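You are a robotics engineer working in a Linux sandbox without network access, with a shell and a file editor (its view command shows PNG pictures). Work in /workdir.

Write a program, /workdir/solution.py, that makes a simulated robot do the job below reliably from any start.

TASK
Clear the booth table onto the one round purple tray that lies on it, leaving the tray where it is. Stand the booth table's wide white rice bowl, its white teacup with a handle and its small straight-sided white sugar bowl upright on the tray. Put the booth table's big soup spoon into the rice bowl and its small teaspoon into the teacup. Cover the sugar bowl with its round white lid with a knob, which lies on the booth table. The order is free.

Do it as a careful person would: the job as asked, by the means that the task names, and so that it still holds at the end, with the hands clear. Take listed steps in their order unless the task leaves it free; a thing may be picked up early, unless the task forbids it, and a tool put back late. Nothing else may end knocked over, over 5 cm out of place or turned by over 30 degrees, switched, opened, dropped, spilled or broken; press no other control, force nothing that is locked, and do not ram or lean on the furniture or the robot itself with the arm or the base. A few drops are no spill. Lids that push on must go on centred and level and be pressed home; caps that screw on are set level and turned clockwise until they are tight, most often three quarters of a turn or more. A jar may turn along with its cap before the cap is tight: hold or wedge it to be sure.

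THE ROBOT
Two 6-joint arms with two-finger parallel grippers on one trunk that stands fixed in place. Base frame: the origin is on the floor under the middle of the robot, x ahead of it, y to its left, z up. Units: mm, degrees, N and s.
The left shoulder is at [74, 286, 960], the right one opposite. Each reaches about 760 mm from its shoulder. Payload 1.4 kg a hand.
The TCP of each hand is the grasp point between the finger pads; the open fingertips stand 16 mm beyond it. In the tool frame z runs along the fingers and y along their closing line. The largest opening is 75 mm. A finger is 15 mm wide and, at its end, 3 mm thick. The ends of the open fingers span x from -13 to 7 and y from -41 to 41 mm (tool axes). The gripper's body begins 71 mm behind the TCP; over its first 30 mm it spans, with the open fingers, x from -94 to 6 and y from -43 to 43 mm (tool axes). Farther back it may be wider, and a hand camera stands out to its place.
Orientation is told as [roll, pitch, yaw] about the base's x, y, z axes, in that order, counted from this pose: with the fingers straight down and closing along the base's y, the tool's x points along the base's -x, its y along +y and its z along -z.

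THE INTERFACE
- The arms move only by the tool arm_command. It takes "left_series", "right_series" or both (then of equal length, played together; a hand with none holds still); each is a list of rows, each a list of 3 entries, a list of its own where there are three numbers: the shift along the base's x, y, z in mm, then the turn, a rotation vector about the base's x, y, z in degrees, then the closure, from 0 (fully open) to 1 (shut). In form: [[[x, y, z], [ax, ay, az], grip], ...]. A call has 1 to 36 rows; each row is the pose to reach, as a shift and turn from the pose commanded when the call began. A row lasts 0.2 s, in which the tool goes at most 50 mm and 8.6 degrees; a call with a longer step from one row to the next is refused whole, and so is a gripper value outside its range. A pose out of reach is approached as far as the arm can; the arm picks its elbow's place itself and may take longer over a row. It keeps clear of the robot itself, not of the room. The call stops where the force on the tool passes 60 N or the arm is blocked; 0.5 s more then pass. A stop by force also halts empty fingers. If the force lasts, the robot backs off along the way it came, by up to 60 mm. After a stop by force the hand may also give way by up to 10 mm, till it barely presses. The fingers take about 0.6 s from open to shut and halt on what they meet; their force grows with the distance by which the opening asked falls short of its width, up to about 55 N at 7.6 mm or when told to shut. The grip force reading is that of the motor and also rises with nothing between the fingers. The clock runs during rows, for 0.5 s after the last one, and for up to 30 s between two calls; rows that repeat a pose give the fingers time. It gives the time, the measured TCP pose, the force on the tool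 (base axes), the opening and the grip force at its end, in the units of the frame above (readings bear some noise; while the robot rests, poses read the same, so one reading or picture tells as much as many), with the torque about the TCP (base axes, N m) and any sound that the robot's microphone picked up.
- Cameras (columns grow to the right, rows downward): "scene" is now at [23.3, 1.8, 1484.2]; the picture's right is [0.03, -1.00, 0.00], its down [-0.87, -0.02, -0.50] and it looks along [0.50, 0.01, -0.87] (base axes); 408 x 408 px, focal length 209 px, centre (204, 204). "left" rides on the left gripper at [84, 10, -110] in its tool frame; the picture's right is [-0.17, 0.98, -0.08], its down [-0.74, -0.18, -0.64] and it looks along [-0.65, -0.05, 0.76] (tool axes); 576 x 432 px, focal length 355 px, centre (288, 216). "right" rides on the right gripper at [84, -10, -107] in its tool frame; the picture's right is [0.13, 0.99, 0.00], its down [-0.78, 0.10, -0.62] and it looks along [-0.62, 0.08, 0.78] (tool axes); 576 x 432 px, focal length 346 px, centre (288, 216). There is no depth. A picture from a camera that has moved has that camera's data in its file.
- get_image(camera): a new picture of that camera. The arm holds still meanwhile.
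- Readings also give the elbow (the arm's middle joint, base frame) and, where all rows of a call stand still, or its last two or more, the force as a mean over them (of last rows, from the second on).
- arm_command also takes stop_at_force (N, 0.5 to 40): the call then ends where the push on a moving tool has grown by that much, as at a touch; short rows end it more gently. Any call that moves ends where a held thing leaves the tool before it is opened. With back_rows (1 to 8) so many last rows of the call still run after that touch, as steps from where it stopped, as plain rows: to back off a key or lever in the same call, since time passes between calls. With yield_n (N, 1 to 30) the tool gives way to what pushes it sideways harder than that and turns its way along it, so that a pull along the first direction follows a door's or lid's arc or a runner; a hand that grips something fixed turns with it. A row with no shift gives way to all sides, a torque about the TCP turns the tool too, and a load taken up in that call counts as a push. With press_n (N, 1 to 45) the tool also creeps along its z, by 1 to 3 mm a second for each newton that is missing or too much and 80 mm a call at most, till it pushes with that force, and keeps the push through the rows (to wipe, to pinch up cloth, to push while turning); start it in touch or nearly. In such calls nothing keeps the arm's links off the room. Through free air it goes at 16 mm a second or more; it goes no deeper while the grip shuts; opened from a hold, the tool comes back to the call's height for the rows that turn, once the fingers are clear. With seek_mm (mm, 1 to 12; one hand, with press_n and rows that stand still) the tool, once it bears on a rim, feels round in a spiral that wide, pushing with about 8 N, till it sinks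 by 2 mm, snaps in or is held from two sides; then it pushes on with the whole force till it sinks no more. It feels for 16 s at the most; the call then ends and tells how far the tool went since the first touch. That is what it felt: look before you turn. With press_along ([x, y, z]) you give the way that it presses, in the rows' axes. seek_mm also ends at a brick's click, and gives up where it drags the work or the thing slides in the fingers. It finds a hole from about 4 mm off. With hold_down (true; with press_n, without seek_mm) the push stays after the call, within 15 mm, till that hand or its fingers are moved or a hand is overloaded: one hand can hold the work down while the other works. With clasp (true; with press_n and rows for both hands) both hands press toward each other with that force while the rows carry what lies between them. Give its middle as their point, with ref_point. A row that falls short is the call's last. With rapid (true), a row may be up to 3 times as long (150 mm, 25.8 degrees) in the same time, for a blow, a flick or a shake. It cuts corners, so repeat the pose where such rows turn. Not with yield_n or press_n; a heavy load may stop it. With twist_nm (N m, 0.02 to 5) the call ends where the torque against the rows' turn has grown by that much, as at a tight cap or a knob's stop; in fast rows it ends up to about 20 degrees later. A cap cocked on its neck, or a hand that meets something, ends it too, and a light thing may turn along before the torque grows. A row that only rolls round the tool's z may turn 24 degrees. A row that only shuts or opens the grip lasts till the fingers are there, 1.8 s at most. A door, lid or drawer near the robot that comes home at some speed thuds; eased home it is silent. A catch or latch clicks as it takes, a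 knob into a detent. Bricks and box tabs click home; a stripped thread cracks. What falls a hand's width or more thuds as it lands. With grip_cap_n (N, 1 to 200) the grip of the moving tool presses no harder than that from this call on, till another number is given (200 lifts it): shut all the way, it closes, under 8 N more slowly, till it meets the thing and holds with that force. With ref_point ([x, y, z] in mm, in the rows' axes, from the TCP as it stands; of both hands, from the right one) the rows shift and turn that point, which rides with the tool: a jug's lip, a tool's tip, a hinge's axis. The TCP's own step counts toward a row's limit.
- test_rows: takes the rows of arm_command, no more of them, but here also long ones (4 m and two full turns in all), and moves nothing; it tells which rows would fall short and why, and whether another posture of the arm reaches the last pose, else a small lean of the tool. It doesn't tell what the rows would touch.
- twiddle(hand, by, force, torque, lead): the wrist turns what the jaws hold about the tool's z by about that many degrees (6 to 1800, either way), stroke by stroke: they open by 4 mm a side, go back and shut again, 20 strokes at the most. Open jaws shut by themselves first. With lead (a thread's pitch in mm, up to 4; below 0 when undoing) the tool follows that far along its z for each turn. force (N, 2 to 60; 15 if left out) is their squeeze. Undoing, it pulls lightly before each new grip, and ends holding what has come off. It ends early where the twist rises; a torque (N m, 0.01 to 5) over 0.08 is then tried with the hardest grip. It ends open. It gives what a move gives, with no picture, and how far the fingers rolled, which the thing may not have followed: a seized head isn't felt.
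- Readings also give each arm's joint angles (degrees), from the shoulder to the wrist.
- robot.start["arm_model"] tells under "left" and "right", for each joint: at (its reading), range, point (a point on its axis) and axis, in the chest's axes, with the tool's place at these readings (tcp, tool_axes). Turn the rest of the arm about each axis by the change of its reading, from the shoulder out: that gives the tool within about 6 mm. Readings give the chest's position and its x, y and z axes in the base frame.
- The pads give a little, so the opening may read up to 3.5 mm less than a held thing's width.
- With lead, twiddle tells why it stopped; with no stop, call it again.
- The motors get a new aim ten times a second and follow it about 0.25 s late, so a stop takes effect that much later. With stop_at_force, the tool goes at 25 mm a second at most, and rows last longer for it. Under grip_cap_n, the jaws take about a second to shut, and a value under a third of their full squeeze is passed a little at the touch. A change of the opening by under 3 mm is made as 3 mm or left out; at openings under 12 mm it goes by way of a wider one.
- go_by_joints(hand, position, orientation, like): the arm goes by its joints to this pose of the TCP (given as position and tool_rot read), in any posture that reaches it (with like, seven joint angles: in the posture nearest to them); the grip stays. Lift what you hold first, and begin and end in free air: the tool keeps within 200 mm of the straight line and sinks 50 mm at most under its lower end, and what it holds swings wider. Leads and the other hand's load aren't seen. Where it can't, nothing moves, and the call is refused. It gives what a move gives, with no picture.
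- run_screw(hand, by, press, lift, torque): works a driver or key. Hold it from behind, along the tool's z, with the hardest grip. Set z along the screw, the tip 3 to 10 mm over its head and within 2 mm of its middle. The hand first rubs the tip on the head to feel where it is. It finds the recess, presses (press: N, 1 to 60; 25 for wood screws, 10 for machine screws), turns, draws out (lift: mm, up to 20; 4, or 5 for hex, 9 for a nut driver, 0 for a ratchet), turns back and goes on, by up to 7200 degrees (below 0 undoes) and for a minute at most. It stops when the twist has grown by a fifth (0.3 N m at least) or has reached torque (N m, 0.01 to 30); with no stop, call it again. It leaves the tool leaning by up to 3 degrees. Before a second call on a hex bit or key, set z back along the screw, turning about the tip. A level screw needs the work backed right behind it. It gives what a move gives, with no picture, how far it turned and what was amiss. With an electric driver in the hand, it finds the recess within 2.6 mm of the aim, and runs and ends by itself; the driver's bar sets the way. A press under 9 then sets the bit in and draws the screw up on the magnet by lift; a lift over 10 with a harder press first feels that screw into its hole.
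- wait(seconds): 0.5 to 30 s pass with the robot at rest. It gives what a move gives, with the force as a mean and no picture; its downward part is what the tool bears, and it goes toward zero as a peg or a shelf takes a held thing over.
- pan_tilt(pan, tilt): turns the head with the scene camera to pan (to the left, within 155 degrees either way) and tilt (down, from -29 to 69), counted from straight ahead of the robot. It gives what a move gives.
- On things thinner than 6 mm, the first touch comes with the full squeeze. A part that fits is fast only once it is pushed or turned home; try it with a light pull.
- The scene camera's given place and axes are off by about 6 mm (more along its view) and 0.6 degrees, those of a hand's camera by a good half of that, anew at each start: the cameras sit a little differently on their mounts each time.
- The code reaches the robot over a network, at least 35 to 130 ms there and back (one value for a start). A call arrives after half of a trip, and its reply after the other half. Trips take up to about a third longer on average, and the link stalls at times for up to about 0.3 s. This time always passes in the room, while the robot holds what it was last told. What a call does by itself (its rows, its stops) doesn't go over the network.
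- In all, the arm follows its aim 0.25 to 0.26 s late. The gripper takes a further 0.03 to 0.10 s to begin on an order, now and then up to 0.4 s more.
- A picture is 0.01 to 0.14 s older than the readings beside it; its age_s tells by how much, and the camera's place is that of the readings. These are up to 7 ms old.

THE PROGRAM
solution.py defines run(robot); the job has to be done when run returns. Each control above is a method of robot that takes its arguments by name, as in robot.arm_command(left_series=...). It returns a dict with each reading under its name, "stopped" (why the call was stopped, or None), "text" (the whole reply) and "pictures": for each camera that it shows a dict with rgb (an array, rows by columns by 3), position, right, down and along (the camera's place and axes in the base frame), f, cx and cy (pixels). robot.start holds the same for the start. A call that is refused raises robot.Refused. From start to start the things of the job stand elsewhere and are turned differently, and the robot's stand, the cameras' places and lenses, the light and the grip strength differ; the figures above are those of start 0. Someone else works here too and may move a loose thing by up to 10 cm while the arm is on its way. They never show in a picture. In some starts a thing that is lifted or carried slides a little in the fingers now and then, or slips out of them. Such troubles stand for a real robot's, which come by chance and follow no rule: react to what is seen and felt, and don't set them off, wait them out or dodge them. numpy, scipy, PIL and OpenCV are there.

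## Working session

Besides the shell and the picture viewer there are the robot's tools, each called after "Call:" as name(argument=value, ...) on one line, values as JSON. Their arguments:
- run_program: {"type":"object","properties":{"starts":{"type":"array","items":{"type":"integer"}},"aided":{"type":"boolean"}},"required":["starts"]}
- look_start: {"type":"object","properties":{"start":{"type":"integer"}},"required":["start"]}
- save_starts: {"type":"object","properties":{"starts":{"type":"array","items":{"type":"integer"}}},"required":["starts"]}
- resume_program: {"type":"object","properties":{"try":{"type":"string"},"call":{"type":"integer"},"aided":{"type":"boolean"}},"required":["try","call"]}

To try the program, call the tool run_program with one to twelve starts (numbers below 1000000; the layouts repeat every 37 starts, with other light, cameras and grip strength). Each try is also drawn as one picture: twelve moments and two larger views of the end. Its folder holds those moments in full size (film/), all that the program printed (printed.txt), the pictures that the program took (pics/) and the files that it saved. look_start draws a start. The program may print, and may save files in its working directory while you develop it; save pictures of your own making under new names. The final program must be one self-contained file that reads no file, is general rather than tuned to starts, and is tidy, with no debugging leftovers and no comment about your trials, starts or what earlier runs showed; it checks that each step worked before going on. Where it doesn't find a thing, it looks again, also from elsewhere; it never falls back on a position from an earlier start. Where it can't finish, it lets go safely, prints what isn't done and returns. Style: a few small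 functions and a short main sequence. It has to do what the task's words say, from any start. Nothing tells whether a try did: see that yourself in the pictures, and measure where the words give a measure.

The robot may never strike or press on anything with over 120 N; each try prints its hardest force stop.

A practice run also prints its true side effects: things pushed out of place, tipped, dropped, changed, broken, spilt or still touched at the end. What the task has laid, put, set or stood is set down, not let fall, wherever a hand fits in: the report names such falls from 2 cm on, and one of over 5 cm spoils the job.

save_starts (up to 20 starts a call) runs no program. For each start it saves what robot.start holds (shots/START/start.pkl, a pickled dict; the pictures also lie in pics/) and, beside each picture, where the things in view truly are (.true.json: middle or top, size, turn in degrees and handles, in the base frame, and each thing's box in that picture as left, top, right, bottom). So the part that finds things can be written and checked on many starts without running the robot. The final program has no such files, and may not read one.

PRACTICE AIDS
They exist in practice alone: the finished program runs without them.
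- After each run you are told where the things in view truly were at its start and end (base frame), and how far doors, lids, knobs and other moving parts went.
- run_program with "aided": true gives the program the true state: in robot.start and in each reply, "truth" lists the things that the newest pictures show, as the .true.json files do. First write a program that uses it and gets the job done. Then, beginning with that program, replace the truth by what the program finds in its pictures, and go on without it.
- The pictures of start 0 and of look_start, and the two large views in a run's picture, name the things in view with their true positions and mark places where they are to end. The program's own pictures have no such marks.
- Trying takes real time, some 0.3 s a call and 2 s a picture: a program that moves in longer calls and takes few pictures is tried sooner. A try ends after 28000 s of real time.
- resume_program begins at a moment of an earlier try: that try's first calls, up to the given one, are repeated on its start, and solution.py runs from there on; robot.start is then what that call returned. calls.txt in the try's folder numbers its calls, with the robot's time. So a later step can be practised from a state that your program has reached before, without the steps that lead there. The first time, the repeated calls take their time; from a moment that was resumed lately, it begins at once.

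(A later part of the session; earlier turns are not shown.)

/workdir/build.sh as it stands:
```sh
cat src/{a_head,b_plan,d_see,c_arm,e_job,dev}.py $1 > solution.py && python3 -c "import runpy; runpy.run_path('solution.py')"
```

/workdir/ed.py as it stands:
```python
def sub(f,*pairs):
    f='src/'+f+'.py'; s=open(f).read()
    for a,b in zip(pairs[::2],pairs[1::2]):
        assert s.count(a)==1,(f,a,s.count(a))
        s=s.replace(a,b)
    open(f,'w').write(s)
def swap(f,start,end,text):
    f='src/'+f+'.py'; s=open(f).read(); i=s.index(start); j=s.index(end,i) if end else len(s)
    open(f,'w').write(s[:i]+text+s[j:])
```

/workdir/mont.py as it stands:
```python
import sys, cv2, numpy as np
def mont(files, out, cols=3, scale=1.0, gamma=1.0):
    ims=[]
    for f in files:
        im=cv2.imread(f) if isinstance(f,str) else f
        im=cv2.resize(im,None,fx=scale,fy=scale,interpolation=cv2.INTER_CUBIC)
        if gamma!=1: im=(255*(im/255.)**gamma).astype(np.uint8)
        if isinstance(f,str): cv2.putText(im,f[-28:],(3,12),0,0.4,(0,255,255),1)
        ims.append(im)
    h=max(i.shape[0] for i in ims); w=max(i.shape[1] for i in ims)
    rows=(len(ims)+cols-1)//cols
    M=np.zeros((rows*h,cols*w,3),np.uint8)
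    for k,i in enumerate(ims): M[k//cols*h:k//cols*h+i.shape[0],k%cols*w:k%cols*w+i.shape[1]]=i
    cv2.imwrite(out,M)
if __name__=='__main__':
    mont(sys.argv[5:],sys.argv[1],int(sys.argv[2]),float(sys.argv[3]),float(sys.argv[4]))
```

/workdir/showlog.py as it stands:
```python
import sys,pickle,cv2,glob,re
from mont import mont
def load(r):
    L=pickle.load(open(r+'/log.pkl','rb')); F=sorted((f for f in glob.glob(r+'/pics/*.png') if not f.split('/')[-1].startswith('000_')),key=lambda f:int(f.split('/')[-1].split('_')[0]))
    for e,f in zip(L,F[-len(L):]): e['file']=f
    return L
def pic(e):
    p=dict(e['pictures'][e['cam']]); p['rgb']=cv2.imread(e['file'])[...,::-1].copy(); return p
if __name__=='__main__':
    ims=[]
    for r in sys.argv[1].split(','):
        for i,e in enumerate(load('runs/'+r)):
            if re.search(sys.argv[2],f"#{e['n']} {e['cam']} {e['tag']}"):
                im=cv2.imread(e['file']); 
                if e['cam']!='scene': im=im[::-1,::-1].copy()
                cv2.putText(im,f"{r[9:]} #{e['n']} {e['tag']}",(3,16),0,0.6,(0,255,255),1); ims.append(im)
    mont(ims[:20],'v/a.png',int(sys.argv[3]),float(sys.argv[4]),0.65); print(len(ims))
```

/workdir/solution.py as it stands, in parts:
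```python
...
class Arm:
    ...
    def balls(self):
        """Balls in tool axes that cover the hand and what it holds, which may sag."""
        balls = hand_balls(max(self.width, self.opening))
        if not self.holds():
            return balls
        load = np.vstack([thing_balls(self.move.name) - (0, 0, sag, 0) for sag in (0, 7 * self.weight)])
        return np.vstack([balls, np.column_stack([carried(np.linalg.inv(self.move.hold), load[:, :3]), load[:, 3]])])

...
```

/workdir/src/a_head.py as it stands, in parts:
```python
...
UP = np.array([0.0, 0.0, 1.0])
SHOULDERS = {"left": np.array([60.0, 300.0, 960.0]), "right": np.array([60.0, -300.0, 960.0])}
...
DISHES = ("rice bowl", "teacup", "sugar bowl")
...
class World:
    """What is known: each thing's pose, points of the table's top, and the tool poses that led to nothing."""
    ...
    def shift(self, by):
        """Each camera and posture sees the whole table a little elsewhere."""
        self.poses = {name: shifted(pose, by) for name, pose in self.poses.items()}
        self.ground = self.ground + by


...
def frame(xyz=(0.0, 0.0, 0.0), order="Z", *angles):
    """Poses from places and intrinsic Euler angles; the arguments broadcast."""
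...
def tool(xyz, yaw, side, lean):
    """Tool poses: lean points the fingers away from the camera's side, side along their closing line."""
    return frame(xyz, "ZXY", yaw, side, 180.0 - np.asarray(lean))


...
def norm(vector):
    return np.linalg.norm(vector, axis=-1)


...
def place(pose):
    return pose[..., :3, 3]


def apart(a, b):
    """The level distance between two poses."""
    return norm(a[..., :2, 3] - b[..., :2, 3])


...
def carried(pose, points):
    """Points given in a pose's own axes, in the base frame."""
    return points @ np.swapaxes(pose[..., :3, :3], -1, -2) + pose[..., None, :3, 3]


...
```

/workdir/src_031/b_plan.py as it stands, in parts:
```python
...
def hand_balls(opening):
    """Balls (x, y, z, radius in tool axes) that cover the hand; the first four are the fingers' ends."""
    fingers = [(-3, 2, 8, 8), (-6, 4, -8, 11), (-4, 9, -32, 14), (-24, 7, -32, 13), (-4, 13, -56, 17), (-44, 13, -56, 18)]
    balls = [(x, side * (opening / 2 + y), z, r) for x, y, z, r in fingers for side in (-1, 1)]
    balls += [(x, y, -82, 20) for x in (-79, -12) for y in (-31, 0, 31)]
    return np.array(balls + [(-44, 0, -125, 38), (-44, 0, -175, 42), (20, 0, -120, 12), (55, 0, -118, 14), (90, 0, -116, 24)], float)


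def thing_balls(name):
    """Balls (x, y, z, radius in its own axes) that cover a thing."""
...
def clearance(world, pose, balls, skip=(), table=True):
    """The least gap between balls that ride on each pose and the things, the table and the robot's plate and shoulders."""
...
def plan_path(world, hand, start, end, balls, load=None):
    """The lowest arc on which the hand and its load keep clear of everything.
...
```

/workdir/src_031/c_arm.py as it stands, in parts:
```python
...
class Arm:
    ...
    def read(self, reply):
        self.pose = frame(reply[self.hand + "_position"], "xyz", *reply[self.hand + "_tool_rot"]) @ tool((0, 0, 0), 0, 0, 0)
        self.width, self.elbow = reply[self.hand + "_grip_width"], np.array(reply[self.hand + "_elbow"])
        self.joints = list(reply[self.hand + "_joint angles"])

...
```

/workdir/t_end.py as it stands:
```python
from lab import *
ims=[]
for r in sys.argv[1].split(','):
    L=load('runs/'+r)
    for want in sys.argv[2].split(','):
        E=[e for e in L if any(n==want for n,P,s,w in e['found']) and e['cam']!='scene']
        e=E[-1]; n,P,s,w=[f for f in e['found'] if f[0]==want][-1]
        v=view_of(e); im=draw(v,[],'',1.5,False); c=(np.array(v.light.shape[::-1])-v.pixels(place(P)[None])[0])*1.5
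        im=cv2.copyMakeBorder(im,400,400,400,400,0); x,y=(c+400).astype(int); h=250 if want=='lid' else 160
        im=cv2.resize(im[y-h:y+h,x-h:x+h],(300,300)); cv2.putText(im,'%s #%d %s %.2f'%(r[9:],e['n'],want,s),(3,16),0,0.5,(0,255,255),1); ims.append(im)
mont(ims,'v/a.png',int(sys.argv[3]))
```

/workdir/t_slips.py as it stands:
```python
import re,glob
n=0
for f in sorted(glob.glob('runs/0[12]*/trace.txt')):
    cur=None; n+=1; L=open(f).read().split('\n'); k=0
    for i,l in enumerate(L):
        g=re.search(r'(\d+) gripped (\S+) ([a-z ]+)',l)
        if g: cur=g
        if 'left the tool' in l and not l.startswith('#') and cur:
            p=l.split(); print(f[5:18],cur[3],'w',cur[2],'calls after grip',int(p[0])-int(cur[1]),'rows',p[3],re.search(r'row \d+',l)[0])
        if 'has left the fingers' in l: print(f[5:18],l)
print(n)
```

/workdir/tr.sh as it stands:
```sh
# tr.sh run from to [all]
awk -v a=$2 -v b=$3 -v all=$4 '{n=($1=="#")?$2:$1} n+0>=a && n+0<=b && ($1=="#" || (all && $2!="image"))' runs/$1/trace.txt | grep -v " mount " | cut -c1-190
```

```bash
cd /workdir && cat > t_slide.py <<'E'
import re,glob,numpy as np
rows=[]
for f in sorted(glob.glob('runs/0[23]*/trace.txt')):
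    L=open(f).read().split('\n'); cur=None; last=None
    for l in L:
        m=re.match(r'(\d+) [\d.]+ [lr] (\d+) \[(.*?)\] \[(.*?)\] \[(.*?)\] F \[(.*?)\] w ([-\d.]+)',l)
        if m: last=(int(m[1]),np.array(eval(m[4])),float(m[7]),int(m[2]))
        m=re.match(r'#\s+(\d+) gripped ([-\d.]+) (rice bowl|teacup|sugar bowl) [\d.]+ \[(.*?)\]',l)
        if m: cur=(m[3],last,np.array(m[4].split(),float))
        if 'Failed' in l: cur=None
        m=re.match(r'#\s+(\d+) held (rice bowl|teacup|sugar bowl) ([\d.]+) \[(.*?)\] yaw \S+ tilt \[(.*?)\]',l)
        if m and cur:
            c=np.array(m[4].split(),float); t=np.linalg.norm(np.array(m[5].split(),float))
            rows.append((f[5:-10],last[0],cur[0],cur[1][2],last[2],last[1][2]-cur[1][1][2],c[2]-cur[2][2],t,float(m[3]),last[3])); cur=None
print(len(rows))
for n in ('rice bowl','teacup','sugar bowl'):
    R=[r for r in rows if r[2]==n]; A=np.array([r[3:] for r in R])
    print(n,len(R),'\n',np.percentile(A,[0,5,25,50,75,95,100],axis=0).round(1))
    for r in R:
        if r[5]-r[6]>14 or r[3]-r[4]>2.5: print('   ',r[:2],np.round(r[3:],1))
E
python3 t_slide.py
```

```text
247
rice bowl 82 
 [[ 4.6  3.4 23.8 15.3  0.4  0.3  7. ]
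 [ 5.7  4.2 30.5 23.8  1.1  0.4  9.1]
 [ 9.   8.3 37.5 33.6  1.9  0.5 13. ]
 [ 9.4  9.1 41.3 40.   3.3  0.6 15. ]
 [ 9.9  9.8 48.4 48.   5.4  0.6 18. ]
 [10.5 10.4 58.8 58.4  9.7  0.7 22. ]
 [12.8 12.  64.2 66.  12.4  0.7 22. ]]
    ('021_start38', 47) [ 5.9  4.9 39.7 25.2  8.1  0.6 12. ]
    ('025_start117', 48) [ 9.2  5.  33.8 20.7  9.7  0.7 15. ]
    ('025_start119', 80) [ 8.   6.4 38.2 23.7  7.3  0.7 22. ]
    ('026_start123', 50) [11.1  6.  46.4 32.3  8.6  0.7 16. ]
    ('026_start124', 110) [ 9.8  3.5 60.9 64.   8.5  0.3 19. ]
    ('027_start135', 98) [ 9.1  4.2 43.7 33.3  9.8  0.5 14. ]
    ('027_start136', 53) [ 8.6  3.9 39.3 32.1  8.6  0.5 17. ]
    ('027_start148', 121) [ 9.3  4.2 41.6 32.4  9.   0.6 20. ]
    ('027_start150', 104) [ 4.6  4.3 30.4 15.3  8.2  0.6  9. ]
    ('031_start169', 81) [ 9.7  3.4 43.6 18.9  8.9  0.6 13. ]
teacup 84 
 [[ 3.8  3.8 -3.6 -0.5  0.2  0.3  4. ]
 [ 4.3  4.1 17.8 25.8  0.7  0.4 12. ]
 [ 4.8  4.7 38.3 36.9  1.7  0.5 15. ]
 [ 5.4  5.  41.9 42.3  2.6  0.6 20. ]
 [ 6.   5.7 46.5 46.9  4.6  0.6 22. ]
 [ 8.6  7.8 56.5 57.   7.8  0.7 30.5]
 [ 9.7  9.  64.  67.8 14.   0.7 33. ]]
    ('027_start153', 71) [ 4.9  4.9 57.9 21.7  1.9  0.6 18. ]
sugar bowl 81 
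 [[ 6.5  5.6 12.3 -1.7  0.5  0.4  8. ]
 [ 6.6  6.5 34.  34.8  0.8  0.5 10. ]
 [ 6.8  6.7 39.4 39.8  1.4  0.5 12. ]
 [ 7.   7.  42.5 43.7  1.9  0.5 14. ]
 [ 7.5  7.4 45.3 46.7  3.2  0.6 17. ]
 [ 9.6  8.4 50.1 52.3  5.8  0.6 23. ]
 [10.2  9.8 57.7 61.7 12.4  0.6 29. ]]
    ('026_start124', 81) [ 7.2  5.6 33.9 -1.7 12.4  0.4 26. ]
```

```bash
cd /workdir && cat > t_sag.py <<'E'
from lab import *
rows=[]
for f in sorted(glob.glob('runs/0[23]*/trace.txt')):
    if int(f[5:8])<25: continue
    L=open(f).read().split('\n'); cur=None; last=None; aim={}; held=None
    for l in L:
        m=re.match(r'(\d+) [\d.]+ ([lr]) (\d+) \[(.*?)\] \[(.*?)\] \[(.*?)\] F \[(.*?)\] w ([-\d.]+)',l)
        if m:
            h=m[2]; p=np.array(eval(m[5])); d=np.array(m[4].split(),float)
            aim[h]=aim.get(h,np.zeros(3))+d; last=(int(m[1]),p,float(m[8]),h,aim[h].copy())
            if float(m[8])>70 and int(m[3])>6: off=p-aim[h]
        m=re.match(r'#\s+(\d+) gripped ([-\d.]+) (rice bowl|teacup|sugar bowl) [\d.]+ \[(.*?)\]',l)
        if m: cur=(m[3],last,np.array(m[4].split(),float)); held=None
        if 'Failed' in l: cur=None
        m=re.match(r'#\s+(\d+) held (rice bowl|teacup|sugar bowl) ([\d.]+) \[(.*?)\] yaw \S+ tilt \[(.*?)\]',l)
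        if m and cur: held=(last,np.array(m[4].split(),float),np.linalg.norm(np.array(m[5].split(),float)))
        m=re.match(r'# \d+\s+touch True \[(.*?)\]',l)
        if m and cur and held:
            s=SHOULDERS['left' if last[3]=='l' else 'right']
            rows.append((cur[0],norm((held[0][1]-s)[:2]),(held[0][4]+off-held[0][1])[2],held[0][1][2]-last[1][2],np.array(m[1].split(),float)[2],held[2])); cur=None
for n in DISHES:
    A=np.array([r[1:] for r in rows if r[0]==n]); print(n,'reach sag hover-touch touchoff tilt')
    for lo,hi in ((0,350),(350,450),(450,550),(550,620),(620,800)):
        B=A[(A[:,0]>=lo)&(A[:,0]<hi)]
        if len(B): print(lo,hi,len(B),np.median(B,0),B.std(0))
E
python3 t_sag.py
```

```text
rice bowl reach sag hover-touch touchoff tilt
450 550 4 [465.4  -3.2  42.6  -0.3   7.6] [26.8  1.4  8.4  7.1  3.6]
550 620 7 [564.7   4.2  36.6   0.4   3.9] [16.6  3.7  8.6  5.8  1.3]
620 800 11 [639.2  12.   34.7   0.7   2.5] [14.4  7.3 10.6  5.5  2.3]
teacup reach sag hover-touch touchoff tilt
450 550 1 [546.6   0.3  31.6   9.6   7.9] [0. 0. 0. 0. 0.]
550 620 10 [583.1  -0.6  41.3  -1.1   3.9] [14.1  2.1  6.2  6.1  3. ]
620 800 12 [640.9   6.3  33.3   3.    2.5] [13.8  3.6  7.3  3.3  1.9]
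sugar bowl reach sag hover-touch touchoff tilt
350 450 1 [447.8  -1.2  34.2   2.7   6.7] [0. 0. 0. 0. 0.]
450 550 3 [497.3   0.8  39.6   4.4   2.1] [5.4 1.2 4.6 6.  3.4]
550 620 14 [598.9  -0.1  37.5   0.8   2.1] [19.8  2.4  3.8  4.1  1.5]
620 800 4 [623.6   7.2  35.5   0.5   2.1] [6.5 2.2 4.4 7.5 1.9]
```

```bash
cd /workdir && bash tr.sh 031_start169 60 72; cat > t_169.py <<'E'
from lab import *
E={e['n']:e for e in load('runs/031_start169')}
w=World({'tray':frame((769.9,-44,756.6)),'sugar bowl':frame((660,-60,760)),'teacup':frame((670,60,760))})
def T(p,r): return frame(p,'xyz',*r)@tool((0,0,0),0,0,0)
g=T([423.9,-193.6,801.2],[-14.0,-40.7,69.2]); hold=np.linalg.inv(frame((475.9,-220.5,749.4)))@g
for dz in (0,-3.5):
  w.shift(dz*UP)
  load_=np.vstack([thing_balls('rice bowl')-(0,0,s,0) for s in (0,20)])
  balls=np.vstack([hand_balls(10),np.column_stack([carried(np.linalg.inv(hold),load_[:,:3]),load_[:,3]])])
  s=T([432,-192.7,845],[-14.7,-41.4,69.8]); e=T([670,-145,860.7],[-14,-40.7,69.2])
  p=plan_path(w,'right',s,e,balls,'rice bowl')
  B=p@np.linalg.inv(hold); print(np.column_stack([place(B),apart(B,w.poses['tray']),clearance(w,p,balls),np.degrees(np.arccos(B[:,2,2].clip(max=1)))])[::5])
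E
python3 t_169.py
```

```text
#   65 survey sugar bowl 0.00 [652.5 -43.2 785.9] yaw 0 tilt [0. 0.] 
#   65 survey teacup 0.00 [704.4  75.4 784.4] yaw 0 tilt [0. 0.] 
#   65 survey rice bowl 0.00 [ 484.2 -216.6  783.4] yaw 0 tilt [0. 0.] 
#   67 observe teacup 0.83 [698.1  61.6 782.6] yaw 60 tilt [ 1.8 -0.3] 
#   67 handle teacup 0.84 [697.9  60.7 782.6] yaw 54 tilt [0. 0.] 
# 67 MOVE rice bowl right 1.2  [ 60. -11.  42.] [ 60. -11.  42.]
#   70 observe tray 0.51 [769.9 -44.  771.1] yaw -0 tilt [ 0.5 -1.6] 
#   72 observe rice bowl 0.74 [ 484.6 -221.8  783.2] yaw -0 tilt [ 1.2 -1.3] 
[[ 484.7 -219.   793.7  334.6   24.8    0.9]
 [ 484.7 -219.   807.   334.6   38.2    0.9]
 [ 484.7 -219.   820.3  334.6   51.5    0.9]
 [ 484.7 -219.   833.7  334.6   64.8    0.9]
 [ 504.8 -214.4  833.6  315.2   64.8    0.8]
 [ 529.9 -208.9  833.6  291.2   64.8    0.7]
 [ 555.  -203.4  833.5  267.6   53.     0.6]
 [ 580.2 -198.2  833.5  244.4   37.2    0.5]
 [ 605.4 -193.1  833.4  222.    28.5    0.4]
 [ 630.7 -188.2  833.4  200.4   27.8    0.3]
 [ 656.  -183.4  833.3  180.    27.7    0.2]
 [ 681.4 -178.9  833.3  161.3   29.3    0.1]
 [ 706.8 -174.5  833.2  144.9   34.7    0.1]
 [ 718.1 -172.9  831.6  138.9   35.2    0. ]
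 [ 722.  -171.9  823.5  136.6   30.3    0. ]
 [ 722.  -171.9  815.4  136.6   25.7    0. ]]
[[ 484.7 -219.   793.7  334.6   28.3    0.9]
 [ 484.7 -219.   803.7  334.6   38.3    0.9]
 [ 484.7 -219.   813.7  334.6   48.3    0.9]
 [ 484.7 -219.   823.7  334.6   58.3    0.9]
 [ 504.8 -214.4  823.6  315.2   58.3    0.8]
 [ 529.9 -208.9  823.6  291.2   58.3    0.7]
 [ 555.  -203.4  823.5  267.6   49.3    0.6]
 [ 580.2 -198.2  823.5  244.4   32.1    0.5]
 [ 605.4 -193.1  823.4  222.    22.1    0.4]
 [ 630.7 -188.2  823.4  200.4   21.3    0.3]
 [ 656.  -183.4  823.3  180.    21.2    0.2]
 [ 681.4 -178.9  823.3  161.3   23.     0.1]
 [ 706.8 -174.5  823.2  144.9   29.8    0.1]
 [ 722.  -171.9  822.2  136.6   31.7    0. ]
 [ 722.  -171.9  817.5  136.6   28.7    0. ]
 [ 722.  -171.9  812.7  136.6   26.1    0. ]]
```

```bash
cd /workdir && sed -i 's/0\[12\]\*/0[123]*/' t_slips.py && python3 t_slips.py; cat x_drop.py; cat runs/031_start169/printed.txt | tail -12
```

```text
017_start2/tr soup spoon  w 9.7 calls after grip 2 rows 36 row 6
018_start3/tr sugar bowl  w 7.0 calls after grip 1 rows 8 row 8
020_start3/tr soup spoon  w 9.8 calls after grip 1 rows 7 row 7
020_start38/t lid  w 18.6 calls after grip 1 rows 8 row 8
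021_start15/t rice bowl  w 10.5 calls after grip 2 rows 36 row 36
021_start15/t teaspoon  w 6.6 calls after grip 2 rows 36 row 7
021_start20/t teaspoon  w 7.4 calls after grip 1 rows 7 row 7
021_start20/t soup spoon  w 9.6 calls after grip 2 rows 24 row 4
021_start9/tr lid  w 18.5 calls after grip 2 rows 8 row 8
021_start9/tr soup spoon  w 9.4 calls after grip 2 rows 18 row 5
022_start43/t sugar bowl  w 6.4 calls after grip 1 rows 8 row 8
023_start25/t sugar bowl  w 7.4 calls after grip 2 rows 17 row 6
023_start25/t teaspoon  w 7.0 calls after grip 2 rows 22 row 13
025_start120/ lid  w 18.5 calls after grip 2 rows 10 row 7
025_start120/ soup spoon  w 9.2 calls after grip 2 rows 21 row 6
026_start123/ lid  w 18.3 calls after grip 2 rows 11 row 6
026_start124/ sugar bowl  w 6.6 calls after grip 2 rows 13 row 11
027_start137/ rice bowl  w 10.8 calls after grip 2 rows 24 row 4
029_start157/ teaspoon  w 1.4 calls after grip 2 rows 9 row 9
029_start157/ teaspoon  w 1.4 calls after grip 27 rows 3 row 3
030_start135/ teaspoon  w 1.5 calls after grip 1 rows 8 row 8
030_start155/ soup spoon  w 9.6 calls after grip 3 rows 13 row 10
030_start162/ soup spoon  w 9.4 calls after grip 3 rows 21 row 5
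030_start162/ soup spoon  w 9.2 calls after grip 3 rows 36 row 8
125

_travel=Arm.travel; DROPPED=set()
def travel(self,world,target):
    name=self.move.name if self.holds() else None
    rng=np.random.default_rng(int(abs(target[0,3])*1000))
    if name is None or name in DROPPED: return _travel(self,world,target)
    DROPPED.add(name)
    if name in DISHES: return _travel(self,world,target)
    self.bound_for=target
    path=plan_path(world,self.hand,self.aim,off_plate(target,self.balls()),self.balls(),name)
    self.follow(path[:int(rng.uniform(26,66))],0.6)
    self.grip(self.width+20); self.grip(0)
    raise Failed('dropped on purpose %s'%name)
Arm.travel=travel
A step failed: there is no room within reach on the tray.
A step failed: there is no room within reach on the tray.
A step failed: there is no room within reach on the tray.
A step failed: there is no room within reach on the tray.
A step failed: there is no room within reach on the tray.
A step failed: there is no room within reach on the tray.
A step failed: there is no room within reach on the tray.
A step failed: there is no room within reach on the tray.
Not done: the rice bowl is not on the tray.
Not done: the lid is not on the sugar bowl.
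Not done: the teaspoon is not in the teacup.
Not done: the soup spoon is not in the rice bowl.
```

```bash
cd /workdir && cat > e38.py <<'E'
from ed import *
sub('c_arm','which may sag."""','which may sag and slide down."""','(0, 7 * self.weight)','(0, 11.5 * self.weight)')
E
python3 e38.py && bash build.sh && python3 t_end.py 031_start173,031_start168 teaspoon,lid 4; grep -n "sag" solution.py
```

```text
904:        """Balls in tool axes that cover the hand and what it holds, which may sag and slide down."""
908:        load = np.vstack([thing_balls(self.move.name) - (0, 0, sag, 0) for sag in (0, 11.5 * self.weight)])
```

View /workdir/v/a.png

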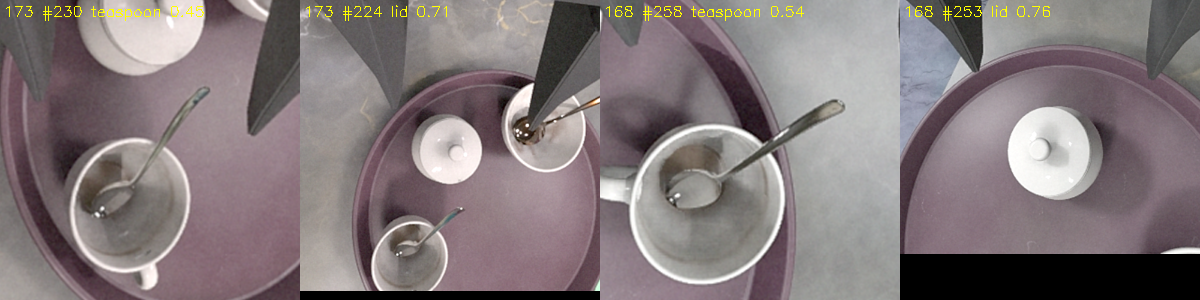

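Call:
run_program(starts=[169,186,187,188,189,190,191,192,193,194,195,196])

```text
start 169: the program ran to its end; ended at 602 s after 285 calls; force stops 0; side effects: none; picture: runs/032_start169/film.png
truly, at the start (base frame, mm): used rice bowl middle [477.0, -222.0, 777.0], turned 148.0 degrees; tray top [763.0, -47.0, 751.0], turned 34.0 degrees; used teacup middle [336.0, -67.0, 778.0], turned 29.0 degrees; sugar bowl middle [399.0, 29.0, 779.0], turned -14.0 degrees; sugar bowl lid middle [617.0, -328.0, 765.0], turned 44.0 degrees; used soup spoon middle [659.0, 196.0, 756.0], turned 32.0 degrees; teaspoon middle [343.0, 152.0, 754.0], turned -169.0 degrees
truly, at the end (base frame, mm): used rice bowl middle [734.0, -184.0, 781.0], turned 152.0 degrees; tray top [763.0, -47.0, 751.0], turned 34.0 degrees; used teacup middle [704.0, 72.0, 782.0], turned 50.0 degrees; sugar bowl middle [631.0, -50.0, 783.0], turned -16.0 degrees; sugar bowl lid middle [632.0, -50.0, 827.0], turned 45.0 degrees; used soup spoon middle [716.0, -138.0, 804.0], turned -64.0 degrees; teaspoon middle [721.0, 44.0, 805.0], turned 140.0 degrees
  !! 155 ['stopped in row 7 (left hand): the held thing left the tool; the commanded pose is now the measured one']
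A step failed: the left arm stopped: stopped in row 7 (left hand): the held thing left the tool; the commanded pose is now the measured one.

start 186: the program ran to its end; ended at 577 s after 274 calls; force stops 0; side effects: none; picture: runs/032_start186/film.png
truly, at the start (base frame, mm): used rice bowl middle [481.0, 14.0, 785.0], turned 119.0 degrees; tray top [726.0, -125.0, 759.0], turned 48.0 degrees; used teacup middle [370.0, -56.0, 786.0], turned 161.0 degrees; sugar bowl middle [474.0, -260.0, 787.0], turned -34.0 degrees; sugar bowl lid middle [583.0, -373.0, 773.0], turned 39.0 degrees; used soup spoon middle [438.0, 206.0, 764.0], turned -5.0 degrees; teaspoon middle [204.0, 51.0, 762.0], turned 5.0 degrees
truly, at the end (base frame, mm): used rice bowl middle [636.0, -41.0, 789.0], turned 163.0 degrees; tray top [726.0, -125.0, 759.0], turned 48.0 degrees; used teacup middle [721.0, -262.0, 790.0], turned -173.0 degrees; sugar bowl middle [621.0, -182.0, 791.0], turned -36.0 degrees; sugar bowl lid middle [622.0, -182.0, 835.0], turned 39.0 degrees; used soup spoon middle [604.0, -79.0, 813.0], turned 44.0 degrees; teaspoon middle [760.0, -246.0, 813.0], turned -151.0 degrees

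start 187: the program ran to its end; ended at 770 s after 348 calls; force stops 0; side effects: none; picture: runs/032_start187/film.png
truly, at the start (base frame, mm): used rice bowl middle [496.0, -242.0, 782.0], turned 135.0 degrees; tray top [772.0, -111.0, 756.0], turned 21.0 degrees; used teacup middle [342.0, -109.0, 783.0], turned -46.0 degrees; sugar bowl middle [411.0, 6.0, 785.0], turned 30.0 degrees; sugar bowl lid middle [599.0, -382.0, 771.0], turned 39.0 degrees; used soup spoon middle [606.0, 233.0, 761.0], turned 64.0 degrees; teaspoon middle [198.0, 188.0, 759.0], turned 153.0 degrees
truly, at the end (base frame, mm): used rice bowl middle [706.0, -8.0, 786.0], turned 161.0 degrees; tray top [772.0, -111.0, 756.0], turned 21.0 degrees; used teacup middle [722.0, -243.0, 787.0], turned -162.0 degrees; sugar bowl middle [658.0, -136.0, 789.0], turned 31.0 degrees; sugar bowl lid middle [658.0, -136.0, 832.0], turned 39.0 degrees; used soup spoon middle [675.0, -48.0, 810.0], turned 47.0 degrees; teaspoon middle [731.0, -208.0, 811.0], turned -79.0 degrees; bamboo caddy middle [-42.0, 823.0, 772.0], turned 39.0 degrees
A step failed: no clear way for the right hand.
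A step failed: no clear way for the right hand.
A step failed: no clear way for the right hand.

start 188: the program ran to its end; ended at 590 s after 273 calls; force stops 0; side effects: none; picture: runs/032_start188/film.png
truly, at the start (base frame, mm): used rice bowl middle [431.0, 197.0, 790.0], turned 12.0 degrees; tray top [753.0, 6.0, 764.0], turned 53.0 degrees; used teacup middle [329.0, 55.0, 791.0], turned 5.0 degrees; sugar bowl middle [524.0, -163.0, 792.0], turned -126.0 degrees; sugar bowl lid middle [636.0, -262.0, 778.0], turned 48.0 degrees; used soup spoon middle [504.0, 328.0, 769.0], turned 32.0 degrees; teaspoon middle [260.0, 193.0, 767.0], turned 17.0 degrees
truly, at the end (base frame, mm): used rice bowl middle [691.0, 121.0, 794.0], turned 23.0 degrees; tray top [753.0, 6.0, 764.0], turned 53.0 degrees; used teacup middle [716.0, -133.0, 795.0], turned -30.0 degrees; sugar bowl middle [635.0, -16.0, 796.0], turned -94.0 degrees; sugar bowl lid middle [635.0, -16.0, 840.0], turned 48.0 degrees; used soup spoon middle [667.0, 78.0, 817.0], turned 57.0 degrees; teaspoon middle [729.0, -105.0, 819.0], turned -127.0 degrees
A step failed: the sugar bowl is not where it should be.

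start 189: the program ran to its end; ended at 510 s after 231 calls; force stops 0; side effects: none; picture: runs/032_start189/film.png
truly, at the start (base frame, mm): used rice bowl middle [426.0, -157.0, 770.0], turned 37.0 degrees; tray top [727.0, -4.0, 744.0], turned 34.0 degrees; used teacup middle [277.0, 53.0, 771.0], turned -179.0 degrees; sugar bowl middle [377.0, 170.0, 773.0], turned 1.0 degrees; sugar bowl lid middle [594.0, -279.0, 759.0], turned 46.0 degrees; used soup spoon middle [591.0, 307.0, 749.0], turned -103.0 degrees; teaspoon middle [224.0, 247.0, 747.0], turned -146.0 degrees; ordering sticker middle [599.0, -309.0, 740.0], turned -38.0 degrees
truly, at the end (base frame, mm): used rice bowl middle [714.0, 122.0, 774.0], turned 30.0 degrees; tray top [727.0, -4.0, 744.0], turned 34.0 degrees; used teacup middle [596.0, 15.0, 775.0], turned -118.0 degrees; sugar bowl middle [644.0, -82.0, 777.0], turned 2.0 degrees; sugar bowl lid middle [645.0, -82.0, 820.0], turned 47.0 degrees; used soup spoon middle [719.0, 171.0, 798.0], turned -92.0 degrees; teaspoon middle [632.0, 30.0, 799.0], turned -172.0 degrees; bamboo caddy middle [-199.0, 832.0, 760.0], turned 46.0 degrees

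start 190: the program ran to its end; ended at 585 s after 265 calls; force stops 0; side effects: none; picture: runs/032_start190/film.png
truly, at the start (base frame, mm): used rice bowl middle [451.0, -177.0, 775.0], turned -30.0 degrees; tray top [699.0, -25.0, 749.0], turned 43.0 degrees; used teacup middle [315.0, -88.0, 776.0], turned -102.0 degrees; sugar bowl middle [480.0, 162.0, 777.0], turned 38.0 degrees; sugar bowl lid middle [541.0, -281.0, 763.0], turned 42.0 degrees; used soup spoon middle [346.0, 320.0, 754.0], turned 152.0 degrees; teaspoon middle [262.0, 151.0, 752.0], turned -60.0 degrees; ordering sticker middle [543.0, -312.0, 745.0], turned -43.0 degrees
truly, at the end (base frame, mm): used rice bowl middle [653.0, 93.0, 779.0], turned 27.0 degrees; tray top [698.0, -25.0, 749.0], turned 42.0 degrees; used teacup middle [684.0, -154.0, 780.0], turned -1.0 degrees; sugar bowl middle [580.0, -45.0, 781.0], turned 40.0 degrees; sugar bowl lid middle [581.0, -45.0, 825.0], turned 41.0 degrees; used soup spoon middle [670.0, 45.0, 803.0], turned 107.0 degrees; teaspoon middle [702.0, -161.0, 803.0], turned 167.0 degrees
  !! 210 ['stopped in row 7 (left hand): the held thing left the tool; the commanded pose is now the measured one']
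A step failed: the left arm stopped: stopped in row 7 (left hand): the held thing left the tool; the commanded pose is now the measured one.

start 191: the program ran to its end; ended at 859 s after 322 calls; force stops 0; side effects: none; picture: runs/032_start191/film.png
truly, at the start (base frame, mm): used rice bowl middle [392.0, -172.0, 771.0], turned 0.0 degrees; tray top [666.0, -11.0, 745.0], turned 52.0 degrees; used teacup middle [340.0, -59.0, 772.0], turned 38.0 degrees; sugar bowl middle [316.0, 105.0, 774.0], turned 149.0 degrees; sugar bowl lid middle [518.0, -284.0, 760.0], turned 43.0 degrees; used soup spoon middle [357.0, 298.0, 750.0], turned -67.0 degrees; teaspoon middle [223.0, 199.0, 748.0], turned 7.0 degrees; ordering sticker middle [521.0, -314.0, 741.0], turned -41.0 degrees
truly, at the end (base frame, mm): used rice bowl middle [603.0, 102.0, 775.0], turned 46.0 degrees; tray top [666.0, -11.0, 745.0], turned 52.0 degrees; used teacup middle [541.0, -19.0, 776.0], turned 50.0 degrees; sugar bowl middle [632.0, -140.0, 778.0], turned 119.0 degrees; sugar bowl lid middle [632.0, -140.0, 821.0], turned 44.0 degrees; used soup spoon middle [627.0, 144.0, 799.0], turned -119.0 degrees; teaspoon middle [530.0, -59.0, 800.0], turned 84.0 degrees
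A step failed: the teaspoon is not where it should be.
A step failed: the teaspoon is nowhere to be seen.

start 192: the program ran to its end; ended at 613 s after 267 calls; force stops 0; side effects: none; picture: runs/032_start192/film.png
truly, at the start (base frame, mm): used rice bowl middle [418.0, -265.0, 786.0], turned 38.0 degrees; tray top [703.0, -99.0, 760.0], turned 24.0 degrees; used teacup middle [435.0, 142.0, 787.0], turned 140.0 degrees; sugar bowl middle [315.0, -17.0, 789.0], turned 39.0 degrees; sugar bowl lid middle [527.0, -373.0, 775.0], turned 38.0 degrees; used soup spoon middle [599.0, 149.0, 765.0], turned 29.0 degrees; teaspoon middle [214.0, 74.0, 763.0], turned 30.0 degrees; ordering sticker middle [527.0, -404.0, 756.0], turned -46.0 degrees
truly, at the end (base frame, mm): used rice bowl middle [639.0, 22.0, 790.0], turned 53.0 degrees; tray top [703.0, -99.0, 760.0], turned 24.0 degrees; used teacup middle [695.0, -205.0, 791.0], turned 88.0 degrees; sugar bowl middle [586.0, -127.0, 793.0], turned 38.0 degrees; sugar bowl lid middle [585.0, -126.0, 836.0], turned 36.0 degrees; used soup spoon middle [621.0, -23.0, 813.0], turned 65.0 degrees; teaspoon middle [721.0, -199.0, 814.0], turned -147.0 degrees
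A step failed: the teaspoon is not where it should be.

start 193: the program ran to its end; ended at 524 s after 240 calls; force stops 0; side effects: none; picture: runs/032_start193/film.png
truly, at the start (base frame, mm): used rice bowl middle [471.0, -136.0, 773.0], turned -27.0 degrees; tray top [708.0, 77.0, 747.0], turned 50.0 degrees; used teacup middle [392.0, 168.0, 774.0], turned 163.0 degrees; sugar bowl middle [381.0, -37.0, 775.0], turned -76.0 degrees; sugar bowl lid middle [620.0, -225.0, 761.0], turned 50.0 degrees; used soup spoon middle [499.0, 368.0, 752.0], turned -165.0 degrees; teaspoon middle [214.0, 147.0, 750.0], turned 131.0 degrees
truly, at the end (base frame, mm): used rice bowl middle [711.0, 212.0, 777.0], turned 23.0 degrees; tray top [708.0, 77.0, 747.0], turned 50.0 degrees; used teacup middle [585.0, 104.0, 778.0], turned -127.0 degrees; sugar bowl middle [603.0, -16.0, 779.0], turned -63.0 degrees; sugar bowl lid middle [602.0, -17.0, 823.0], turned 49.0 degrees; used soup spoon middle [737.0, 254.0, 800.0], turned -127.0 degrees; teaspoon middle [601.0, 84.0, 802.0], turned 113.0 degrees
A step failed: the sugar bowl is not where it should be.

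start 194: the program ran to its end; ended at 571 s after 263 calls; force stops 0; side effects: none; picture: runs/032_start194/film.png
truly, at the start (base frame, mm): used rice bowl middle [631.0, 247.0, 785.0], turned 89.0 degrees; tray top [653.0, 551.0, 759.0], turned 78.0 degrees; used teacup middle [475.0, 266.0, 786.0], turned 47.0 degrees; sugar bowl middle [310.0, 340.0, 788.0], turned -12.0 degrees; sugar bowl lid middle [762.0, 273.0, 774.0], turned 95.0 degrees; used soup spoon middle [310.0, 215.0, 764.0], turned 173.0 degrees; teaspoon middle [263.0, 569.0, 762.0], turned 103.0 degrees
truly, at the end (base frame, mm): used rice bowl middle [625.0, 435.0, 789.0], turned 89.0 degrees; tray top [653.0, 551.0, 759.0], turned 78.0 degrees; used teacup middle [583.0, 676.0, 790.0], turned 58.0 degrees; sugar bowl middle [523.0, 534.0, 792.0], turned -4.0 degrees; sugar bowl lid middle [524.0, 533.0, 835.0], turned 114.0 degrees; used soup spoon middle [670.0, 416.0, 813.0], turned 150.0 degrees; teaspoon middle [587.0, 637.0, 814.0], turned 110.0 degrees
A step failed: the rice bowl has moved.

start 195: the program ran to its end; ended at 547 s after 255 calls; force stops 0; side effects: none; picture: runs/032_start195/film.png
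truly, at the start (base frame, mm): used rice bowl middle [446.0, -183.0, 783.0], turned -113.0 degrees; tray top [709.0, -40.0, 757.0], turned 50.0 degrees; used teacup middle [450.0, 171.0, 784.0], turned -91.0 degrees; sugar bowl middle [319.0, 57.0, 785.0], turned 56.0 degrees; sugar bowl lid middle [559.0, -287.0, 771.0], turned 38.0 degrees; used soup spoon middle [540.0, 363.0, 762.0], turned 136.0 degrees; teaspoon middle [192.0, 201.0, 760.0], turned -6.0 degrees; ordering sticker middle [559.0, -317.0, 753.0], turned -46.0 degrees
truly, at the end (base frame, mm): used rice bowl middle [590.0, 1.0, 787.0], turned -115.0 degrees; tray top [709.0, -40.0, 757.0], turned 50.0 degrees; used teacup middle [697.0, 70.0, 788.0], turned -96.0 degrees; sugar bowl middle [630.0, -139.0, 789.0], turned 26.0 degrees; sugar bowl lid middle [631.0, -139.0, 833.0], turned 38.0 degrees; used soup spoon middle [595.0, -47.0, 810.0], turned 95.0 degrees; teaspoon middle [720.0, 59.0, 811.0], turned 135.0 degrees; bamboo caddy middle [-77.0, 922.0, 773.0], turned 38.0 degrees

start 196: the program ran to its end; ended at 492 s after 221 calls; force stops 0; side effects: none; picture: runs/032_start196/film.png
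truly, at the start (base frame, mm): used rice bowl middle [508.0, -192.0, 771.0], turned 62.0 degrees; tray top [733.0, -8.0, 745.0], turned 43.0 degrees; used teacup middle [374.0, -90.0, 772.0], turned 107.0 degrees; sugar bowl middle [417.0, 156.0, 773.0], turned -12.0 degrees; sugar bowl lid middle [595.0, -273.0, 759.0], turned 44.0 degrees; used soup spoon middle [496.0, 378.0, 750.0], turned 164.0 degrees; teaspoon middle [305.0, 203.0, 748.0], turned -106.0 degrees; ordering sticker middle [598.0, -303.0, 741.0], turned -40.0 degrees
truly, at the end (base frame, mm): used rice bowl middle [608.0, 31.0, 775.0], turned 62.0 degrees; tray top [733.0, -8.0, 745.0], turned 43.0 degrees; used teacup middle [718.0, 119.0, 776.0], turned 163.0 degrees; sugar bowl middle [646.0, -105.0, 777.0], turned -9.0 degrees; sugar bowl lid middle [646.0, -105.0, 821.0], turned 44.0 degrees; used soup spoon middle [656.0, 40.0, 798.0], turned -168.0 degrees; teaspoon middle [740.0, 86.0, 799.0], turned 107.0 degrees
```

```bash
cd /workdir && grep -n -B7 -A2 "Failed" runs/032_start187/trace.txt | cut -c1-170 | head -60; echo; grep "^#" runs/032_start191/trace.txt | awk '$2>=150' | cut -c1-130 | head -120
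```

```text
188-134 286.9 r 21 [-510.  -532.6  184.9] [151.0, -668.2, 1073.9] [0.2, -29.1, -76.2] F [-0.1, 1.8, -4.6] w 35.0 0.1 
189-136 image scene 
190-#   136 survey teacup 0.00 [ 733.6 -237.7  785.2] yaw 0 tilt [0. 0.] 
191-#   136 survey rice bowl 0.00 [711.9  -2.7 784.2] yaw 0 tilt [0. 0.] 
192-137 298.3 r 23 [ 191.9  467.1 -163.9] [340.9, -197.3, 917.6] [-11.5, 28.9, 83.8] F [2.8, 3.9, 0.0] w 74.9 0.0 
193-138 image right 
194-#   138 observe teaspoon 0.33 [ 394.2 -273.3  767.3] yaw -52 tilt [-0.2 -0.1] 
195:# 138 Failed: the teaspoon is not where it should be
196-139 306.6 r 8 [ 228.1 -123.5    0. ] [566.7, -322.9, 921.5] [-11.8, 29.7, 98.9] F [0.4, 0.3, 0.8] w 74.9 0.1 
197-140 image right 
198-#   140 observe teaspoon 0.34 [ 563.2 -352.7  762.5] yaw 134 tilt [0.9 0.9] 
199:# 140 Failed: the teaspoon is not where it should be
200-141 320.7 r 35 [-346.4  507.5   -0. ] [225.4, 185.0, 920.4] [-10.3, 29.5, -49.8] F [2.9, 2.2, 2.2] w 74.9 0.1 
201-142 image right 
--
219-155 355.9 r 3 [ 7.9 -0.1 -4.2] [233.2, 172.7, 773.8] [0.0, 14.8, -30.5] F [-3.3, -4.7, 2.9] w 36.0 0.5 
220-# 155    touch True [ 3.2  1.2 -0.2]
221-156 357.4 r 3 [0. 0. 0.] [233.7, 172.6, 773.8] [-0.1, 14.9, -30.5] F [-4.1, -6.2, 4.2] w 7.7 50.4 
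222-#   156 gripped 7.7 teaspoon 0.00 [195.2 195.2 764.1] yaw 150 tilt [0.4 0.8] 
223-157 359.8 r 9 [45.5  1.  35.4] [280.1, 171.6, 796.7] [-0.1, 14.3, -30.7] F [-8.2, -9.4, 0.2] w 7.7 50.2 
224-158 image scene 
225-#   158 unmoved 4 teacup 0.73 [ 729.5 -236.8  791.2] yaw 0 tilt [0. 0.] 
226:# 158 Failed: no clear way for the right hand
227-159 361.8 r 3 [-1.4  2.5 15.4] [278.9, 172.3, 805.8] [-0.4, 14.0, -30.5] F [-1.9, -3.1, -1.3] w 7.7 49.7 
228-160 364.0 r 8 [-47.1   2.9   2. ] [232.9, 171.7, 801.9] [-0.4, 14.0, -30.4] F [4.7, 6.1, -2.2] w 7.7 50.2 
--
267-192 443.4 r 5 [16.8 -3.  -7.3] [221.1, 181.0, 773.8] [-1.1, 16.0, -29.2] F [-7.8, -7.2, 4.1] w 35.7 0.0 
268-# 192    touch True [ 3.7 -0.9  0.6]
269-193 444.9 r 3 [0. 0. 0.] [225.4, 184.0, 773.8] [-0.2, 16.0, -29.2] F [-3.3, -4.7, 4.1] w 7.0 49.6 
270-#   193 gripped 7.0 teaspoon 0.00 [199.3 198.5 764.4] yaw 151 tilt [0.8 1.8] 
271-194 447.2 r 8 [33.1  2.  35.9] [268.2, 183.8, 797.8] [-0.2, 15.3, -29.5] F [-1.0, 0.8, -0.2] w 7.0 50.4 
272-195 image scene 
273-#   195 unmoved 5 teacup 0.74 [ 729.8 -235.   789.5] yaw 0 tilt [0. 0.] 
274:# 195 Failed: no clear way for the right hand
275-196 449.1 r 3 [-1.7  2.7 15.8] [266.7, 181.8, 801.2] [-0.9, 14.3, -29.3] F [4.8, 6.5, -2.3] w 7.0 50.2 
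276-197 451.1 r 7 [-42.3   2.5   1.6] [224.3, 184.1, 804.5] [0.0, 13.9, -28.9] F [6.7, 10.6, -1.8] w 7.0 49.9 
--
323-236 538.2 r 3 [ 1.1 -1.7 -4.9] [242.3, 169.9, 773.7] [-0.1, -38.0, 152.1] F [0.4, -0.7, 3.9] w 36.0 0.4 
324-# 236    touch True [ 0.5 -0.1 -0.8]
325-237 539.6 r 3 [0. 0. 0.] [240.5, 166.0, 773.0] [1.4, -38.2, 150.8] F [1.1, 0.9, 3.3] w 8.0 50.1 
326-#   237 gripped 8.0 teaspoon 0.00 [193.3 191.3 767.2] yaw 152 tilt [-0.9  0.7] 
327-238 541.9 r 9 [46.9 -7.4 33.6] [286.7, 161.1, 796.2] [1.8, -38.2, 150.7] F [-9.2, -10.3, 1.6] w 8.0 50.1 
328-239 image scene 
329-#   239 unmoved 4 teacup 0.75 [ 730.1 -235.7  789. ] yaw 0 tilt [0. 0.] 
330:# 239 Failed: no clear way for the right hand
331-240 543.9 r 3 [ 0.6  2.2 14.8] [285.2, 157.7, 794.0] [2.4, -38.1, 150.4] F [-0.8, -0.4, -1.6] w 8.0 50.1 
332-241 546.0 r 8 [-50.2   6.6   2.2] [241.2, 164.9, 801.2] [0.6, -38.1, 151.5] F [5.2, 6.7, -0.9] w 8.0 50.0 

# 157    touch True [ 2.2 -1.   3. ]
#   163 survey teacup 0.00 [542.8 -27.7 771.8] yaw 0 tilt [0. 0.] 
#   163 survey rice bowl 0.00 [618.8 113.9 770.8] yaw 0 tilt [0. 0.] 
#   165 observe teaspoon 0.55 [251.9 228.6 745.4] yaw 91 tilt [ 0.3 -0. ] 
# 165 MOVE teaspoon left 0.1  [-89.4   0.    0. ] [-75.   0.  52.]
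#   167 observe teacup 0.75 [529.8 -33.4 774.1] yaw 47 tilt [-0.7  1. ] 
#   169 observe teaspoon 0.48 [252.9 233.7 747.3] yaw 90 tilt [1.4 0. ] 
#   171 observe teaspoon 0.35 [256. 232. 750.] yaw 90 tilt [3. 0.] 
# 178    touch True [-1.1  1.  -0.7]
#   179 gripped 1.8 teaspoon 0.00 [246.5 232.8 746.7] yaw 90 tilt [0.6 1.9] 
#   181 unmoved 3 teacup 0.74 [527.4 -32.8 774.1] yaw 0 tilt [0. 0.] 
#   183 unmoved 3 teacup 0.59 [527.4 -33.3 774.1] yaw 0 tilt [0. 0.] 
# 195    touch False [  2.4  -1.9 -14.5]
#   200 observe teacup 0.84 [532.2 -26.4 775.8] yaw 46 tilt [-1.3  0.6] 
#   200 observe teaspoon 0.28 [546.9 -63.1 803. ] yaw 102 tilt [-33.2 -13.9] 
# 200 Failed: the teaspoon is not where it should be
#   206 survey rice bowl 0.00 [618.3 114.2 771.1] yaw 0 tilt [0. 0.] 
#   208 observe teacup 0.84 [529.  -28.3 775.8] yaw 47 tilt [0.1 0.2] 
#   208 observe teaspoon 0.29 [543.9 -64.  801.3] yaw 101 tilt [-34.  -17.2] 
# 208 Failed: the teaspoon is not where it should be
#   211 observe teaspoon 0.29 [ 706.7 -198.6  739. ] yaw 6 tilt [-0.   0.1] 
# 211 Failed: the teaspoon is not where it should be
#   214 observe teaspoon 0.33 [ 703.5 -194.4  742.5] yaw -166 tilt [-0.1  0.4] 
# 214 Failed: the teaspoon is not where it should be
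#   216 observe teaspoon 0.28 [ 253.7 -124.7  755.8] yaw -50 tilt [0.4 0.3] 
# 216 Failed: the teaspoon is not where it should be
#   219 observe teaspoon 0.30 [807.5  97.3 737.5] yaw 129 tilt [-0.4 -0.3] 
# 219 Failed: the teaspoon is not where it should be
#   222 observe teaspoon 0.29 [ 287.6 -278.8  739. ] yaw -5 tilt [-0.  -0.5] 
# 222 Failed: the teaspoon is not where it should be
#   224 observe teacup 0.82 [537.6 -30.8 780.3] yaw 46 tilt [-2.3  0.1] 
#   224 observe teaspoon 0.25 [548.2 -65.5 802.3] yaw 90 tilt [-38.6   2.1] 
# 224 Failed: the teaspoon is not where it should be
#   228 observe teaspoon 0.19 [395.9 250.4 748.1] yaw -66 tilt [0.2 0.1] 
# 228 Failed: the teaspoon is not where it should be
#   230 observe teaspoon 0.43 [114.3  56.7 747.9] yaw -85 tilt [-0.2 -0. ] 
# 230 Failed: the soup spoon lies where the teaspoon should be
#   235 observe teaspoon 0.45 [344.3 306.8 754.8] yaw -65 tilt [-0.6 -0.3] 
# 235 Failed: the soup spoon lies where the teaspoon should be
#   237 observe teaspoon 0.21 [177.2 486.9 757.1] yaw -117 tilt [-0.2  0.1] 
# 237 Failed: the teaspoon is not where it should be
#   246 observe teaspoon 0.29 [ 730.6 -186.2  743. ] yaw 13 tilt [-0.2  1. ] 
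# 246 Failed: the teaspoon is not where it should be
# 249 Failed: the teaspoon is nowhere to be seen
#   255 survey teacup 0.00 [543.5 -21.9 770. ] yaw 0 tilt [0. 0.] 
#   255 survey rice bowl 0.00 [619.7 114.  769. ] yaw 0 tilt [0. 0.] 
#   255 survey teaspoon 0.00 [ 338.6 -217.9  746. ] yaw 144 tilt [0. 0.] 
#   257 observe teaspoon 0.31 [ 333.8 -211.3  738.9] yaw -48 tilt [-0. -0.] 
# 257 Failed: the teaspoon is not where it should be
#   259 observe teaspoon 0.25 [606.2  53.5 739.1] yaw -45 tilt [-0. -0.] 
# 259 Failed: the teaspoon is not where it should be
#   262 observe teaspoon 0.26 [603.8  33.1 737. ] yaw -14 tilt [0.2 0.6] 
# 262 Failed: the teaspoon is not where it should be
#   264 observe teaspoon 0.21 [ 301.3 -174.6  749.3] yaw -43 tilt [-0.4 -0.4] 
# 264 Failed: the teaspoon is not where it should be
#   267 observe teaspoon 0.25 [ 303.  -281.8  737.4] yaw 144 tilt [0.1 0.2] 
# 267 Failed: the teaspoon is not where it should be
#   270 observe teaspoon 0.39 [674.7 619.  752.6] yaw -136 tilt [-0.3  0.3] 
# 270 Failed: the teaspoon is not where it should be
#   272 observe teacup 0.83 [529.6 -27.9 778. ] yaw 47 tilt [0.4 1.6] 
#   272 observe teaspoon 0.47 [525.1 -51.5 806.7] yaw 83 tilt [-53.   -0.4] 
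#   274 observe soup spoon 0.60 [352.  301.1 746.8] yaw -66 tilt [-0.9 -0.4] 
# 274 MOVE soup spoon left 0.3  [-66.4   0.    0. ] [-128.7   12.2  -35.9]
#   276 observe rice bowl 0.79 [601.  105.6 772.5] yaw 45 tilt [0. 1.] 
#   278 observe soup spoon 0.57 [350.9 299.7 750.1] yaw -66 tilt [0.3 0.1] 
#   280 observe soup spoon 0.47 [354.8 298.  748.6] yaw -66 tilt [-0.6 -0.3] 
# 287    touch True [-1.8  0.3 -2. ]
#   288 gripped 9.4 soup spoon 0.00 [346.5 297.2 747.6] yaw -65 tilt [-0.6  1.8] 
#   290 unmoved 3 rice bowl 0.57 [598.1 105.2 772.5] yaw 0 tilt [0. 0.] 
#   292 unmoved 1 rice bowl 0.36 [600.9 106.3 772.5] yaw 0 tilt [0. 0.] 
# 305    touch False [ 3.9 -0.9 -9.4]
#   311 observe rice bowl 0.82 [598.8  99.6 777.5] yaw 45 tilt [0.8 2. ] 
#   311 observe soup spoon 0.60 [624.6 139.9 787.8] yaw -120 tilt [26.2 -4. ] 
#   316 observe lid 0.73 [ 631.9 -140.7  837.2] yaw 0 tilt [0.7 2.4] 
#   319 observe rice bowl 0.79 [599.9 100.2 778.3] yaw 45 tilt [0.5 2.1] 
#   319 observe soup spoon 0.63 [625.7 140.7 788.5] yaw -120 tilt [25.7 -4.3] 
#   321 observe teacup 0.83 [528.2 -26.8 776.6] yaw 47 tilt [0.4 1.6] 
#   321 observe teaspoon 0.43 [526.3 -57.4 799. ] yaw 87 tilt [-45.1   0.8] 
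```

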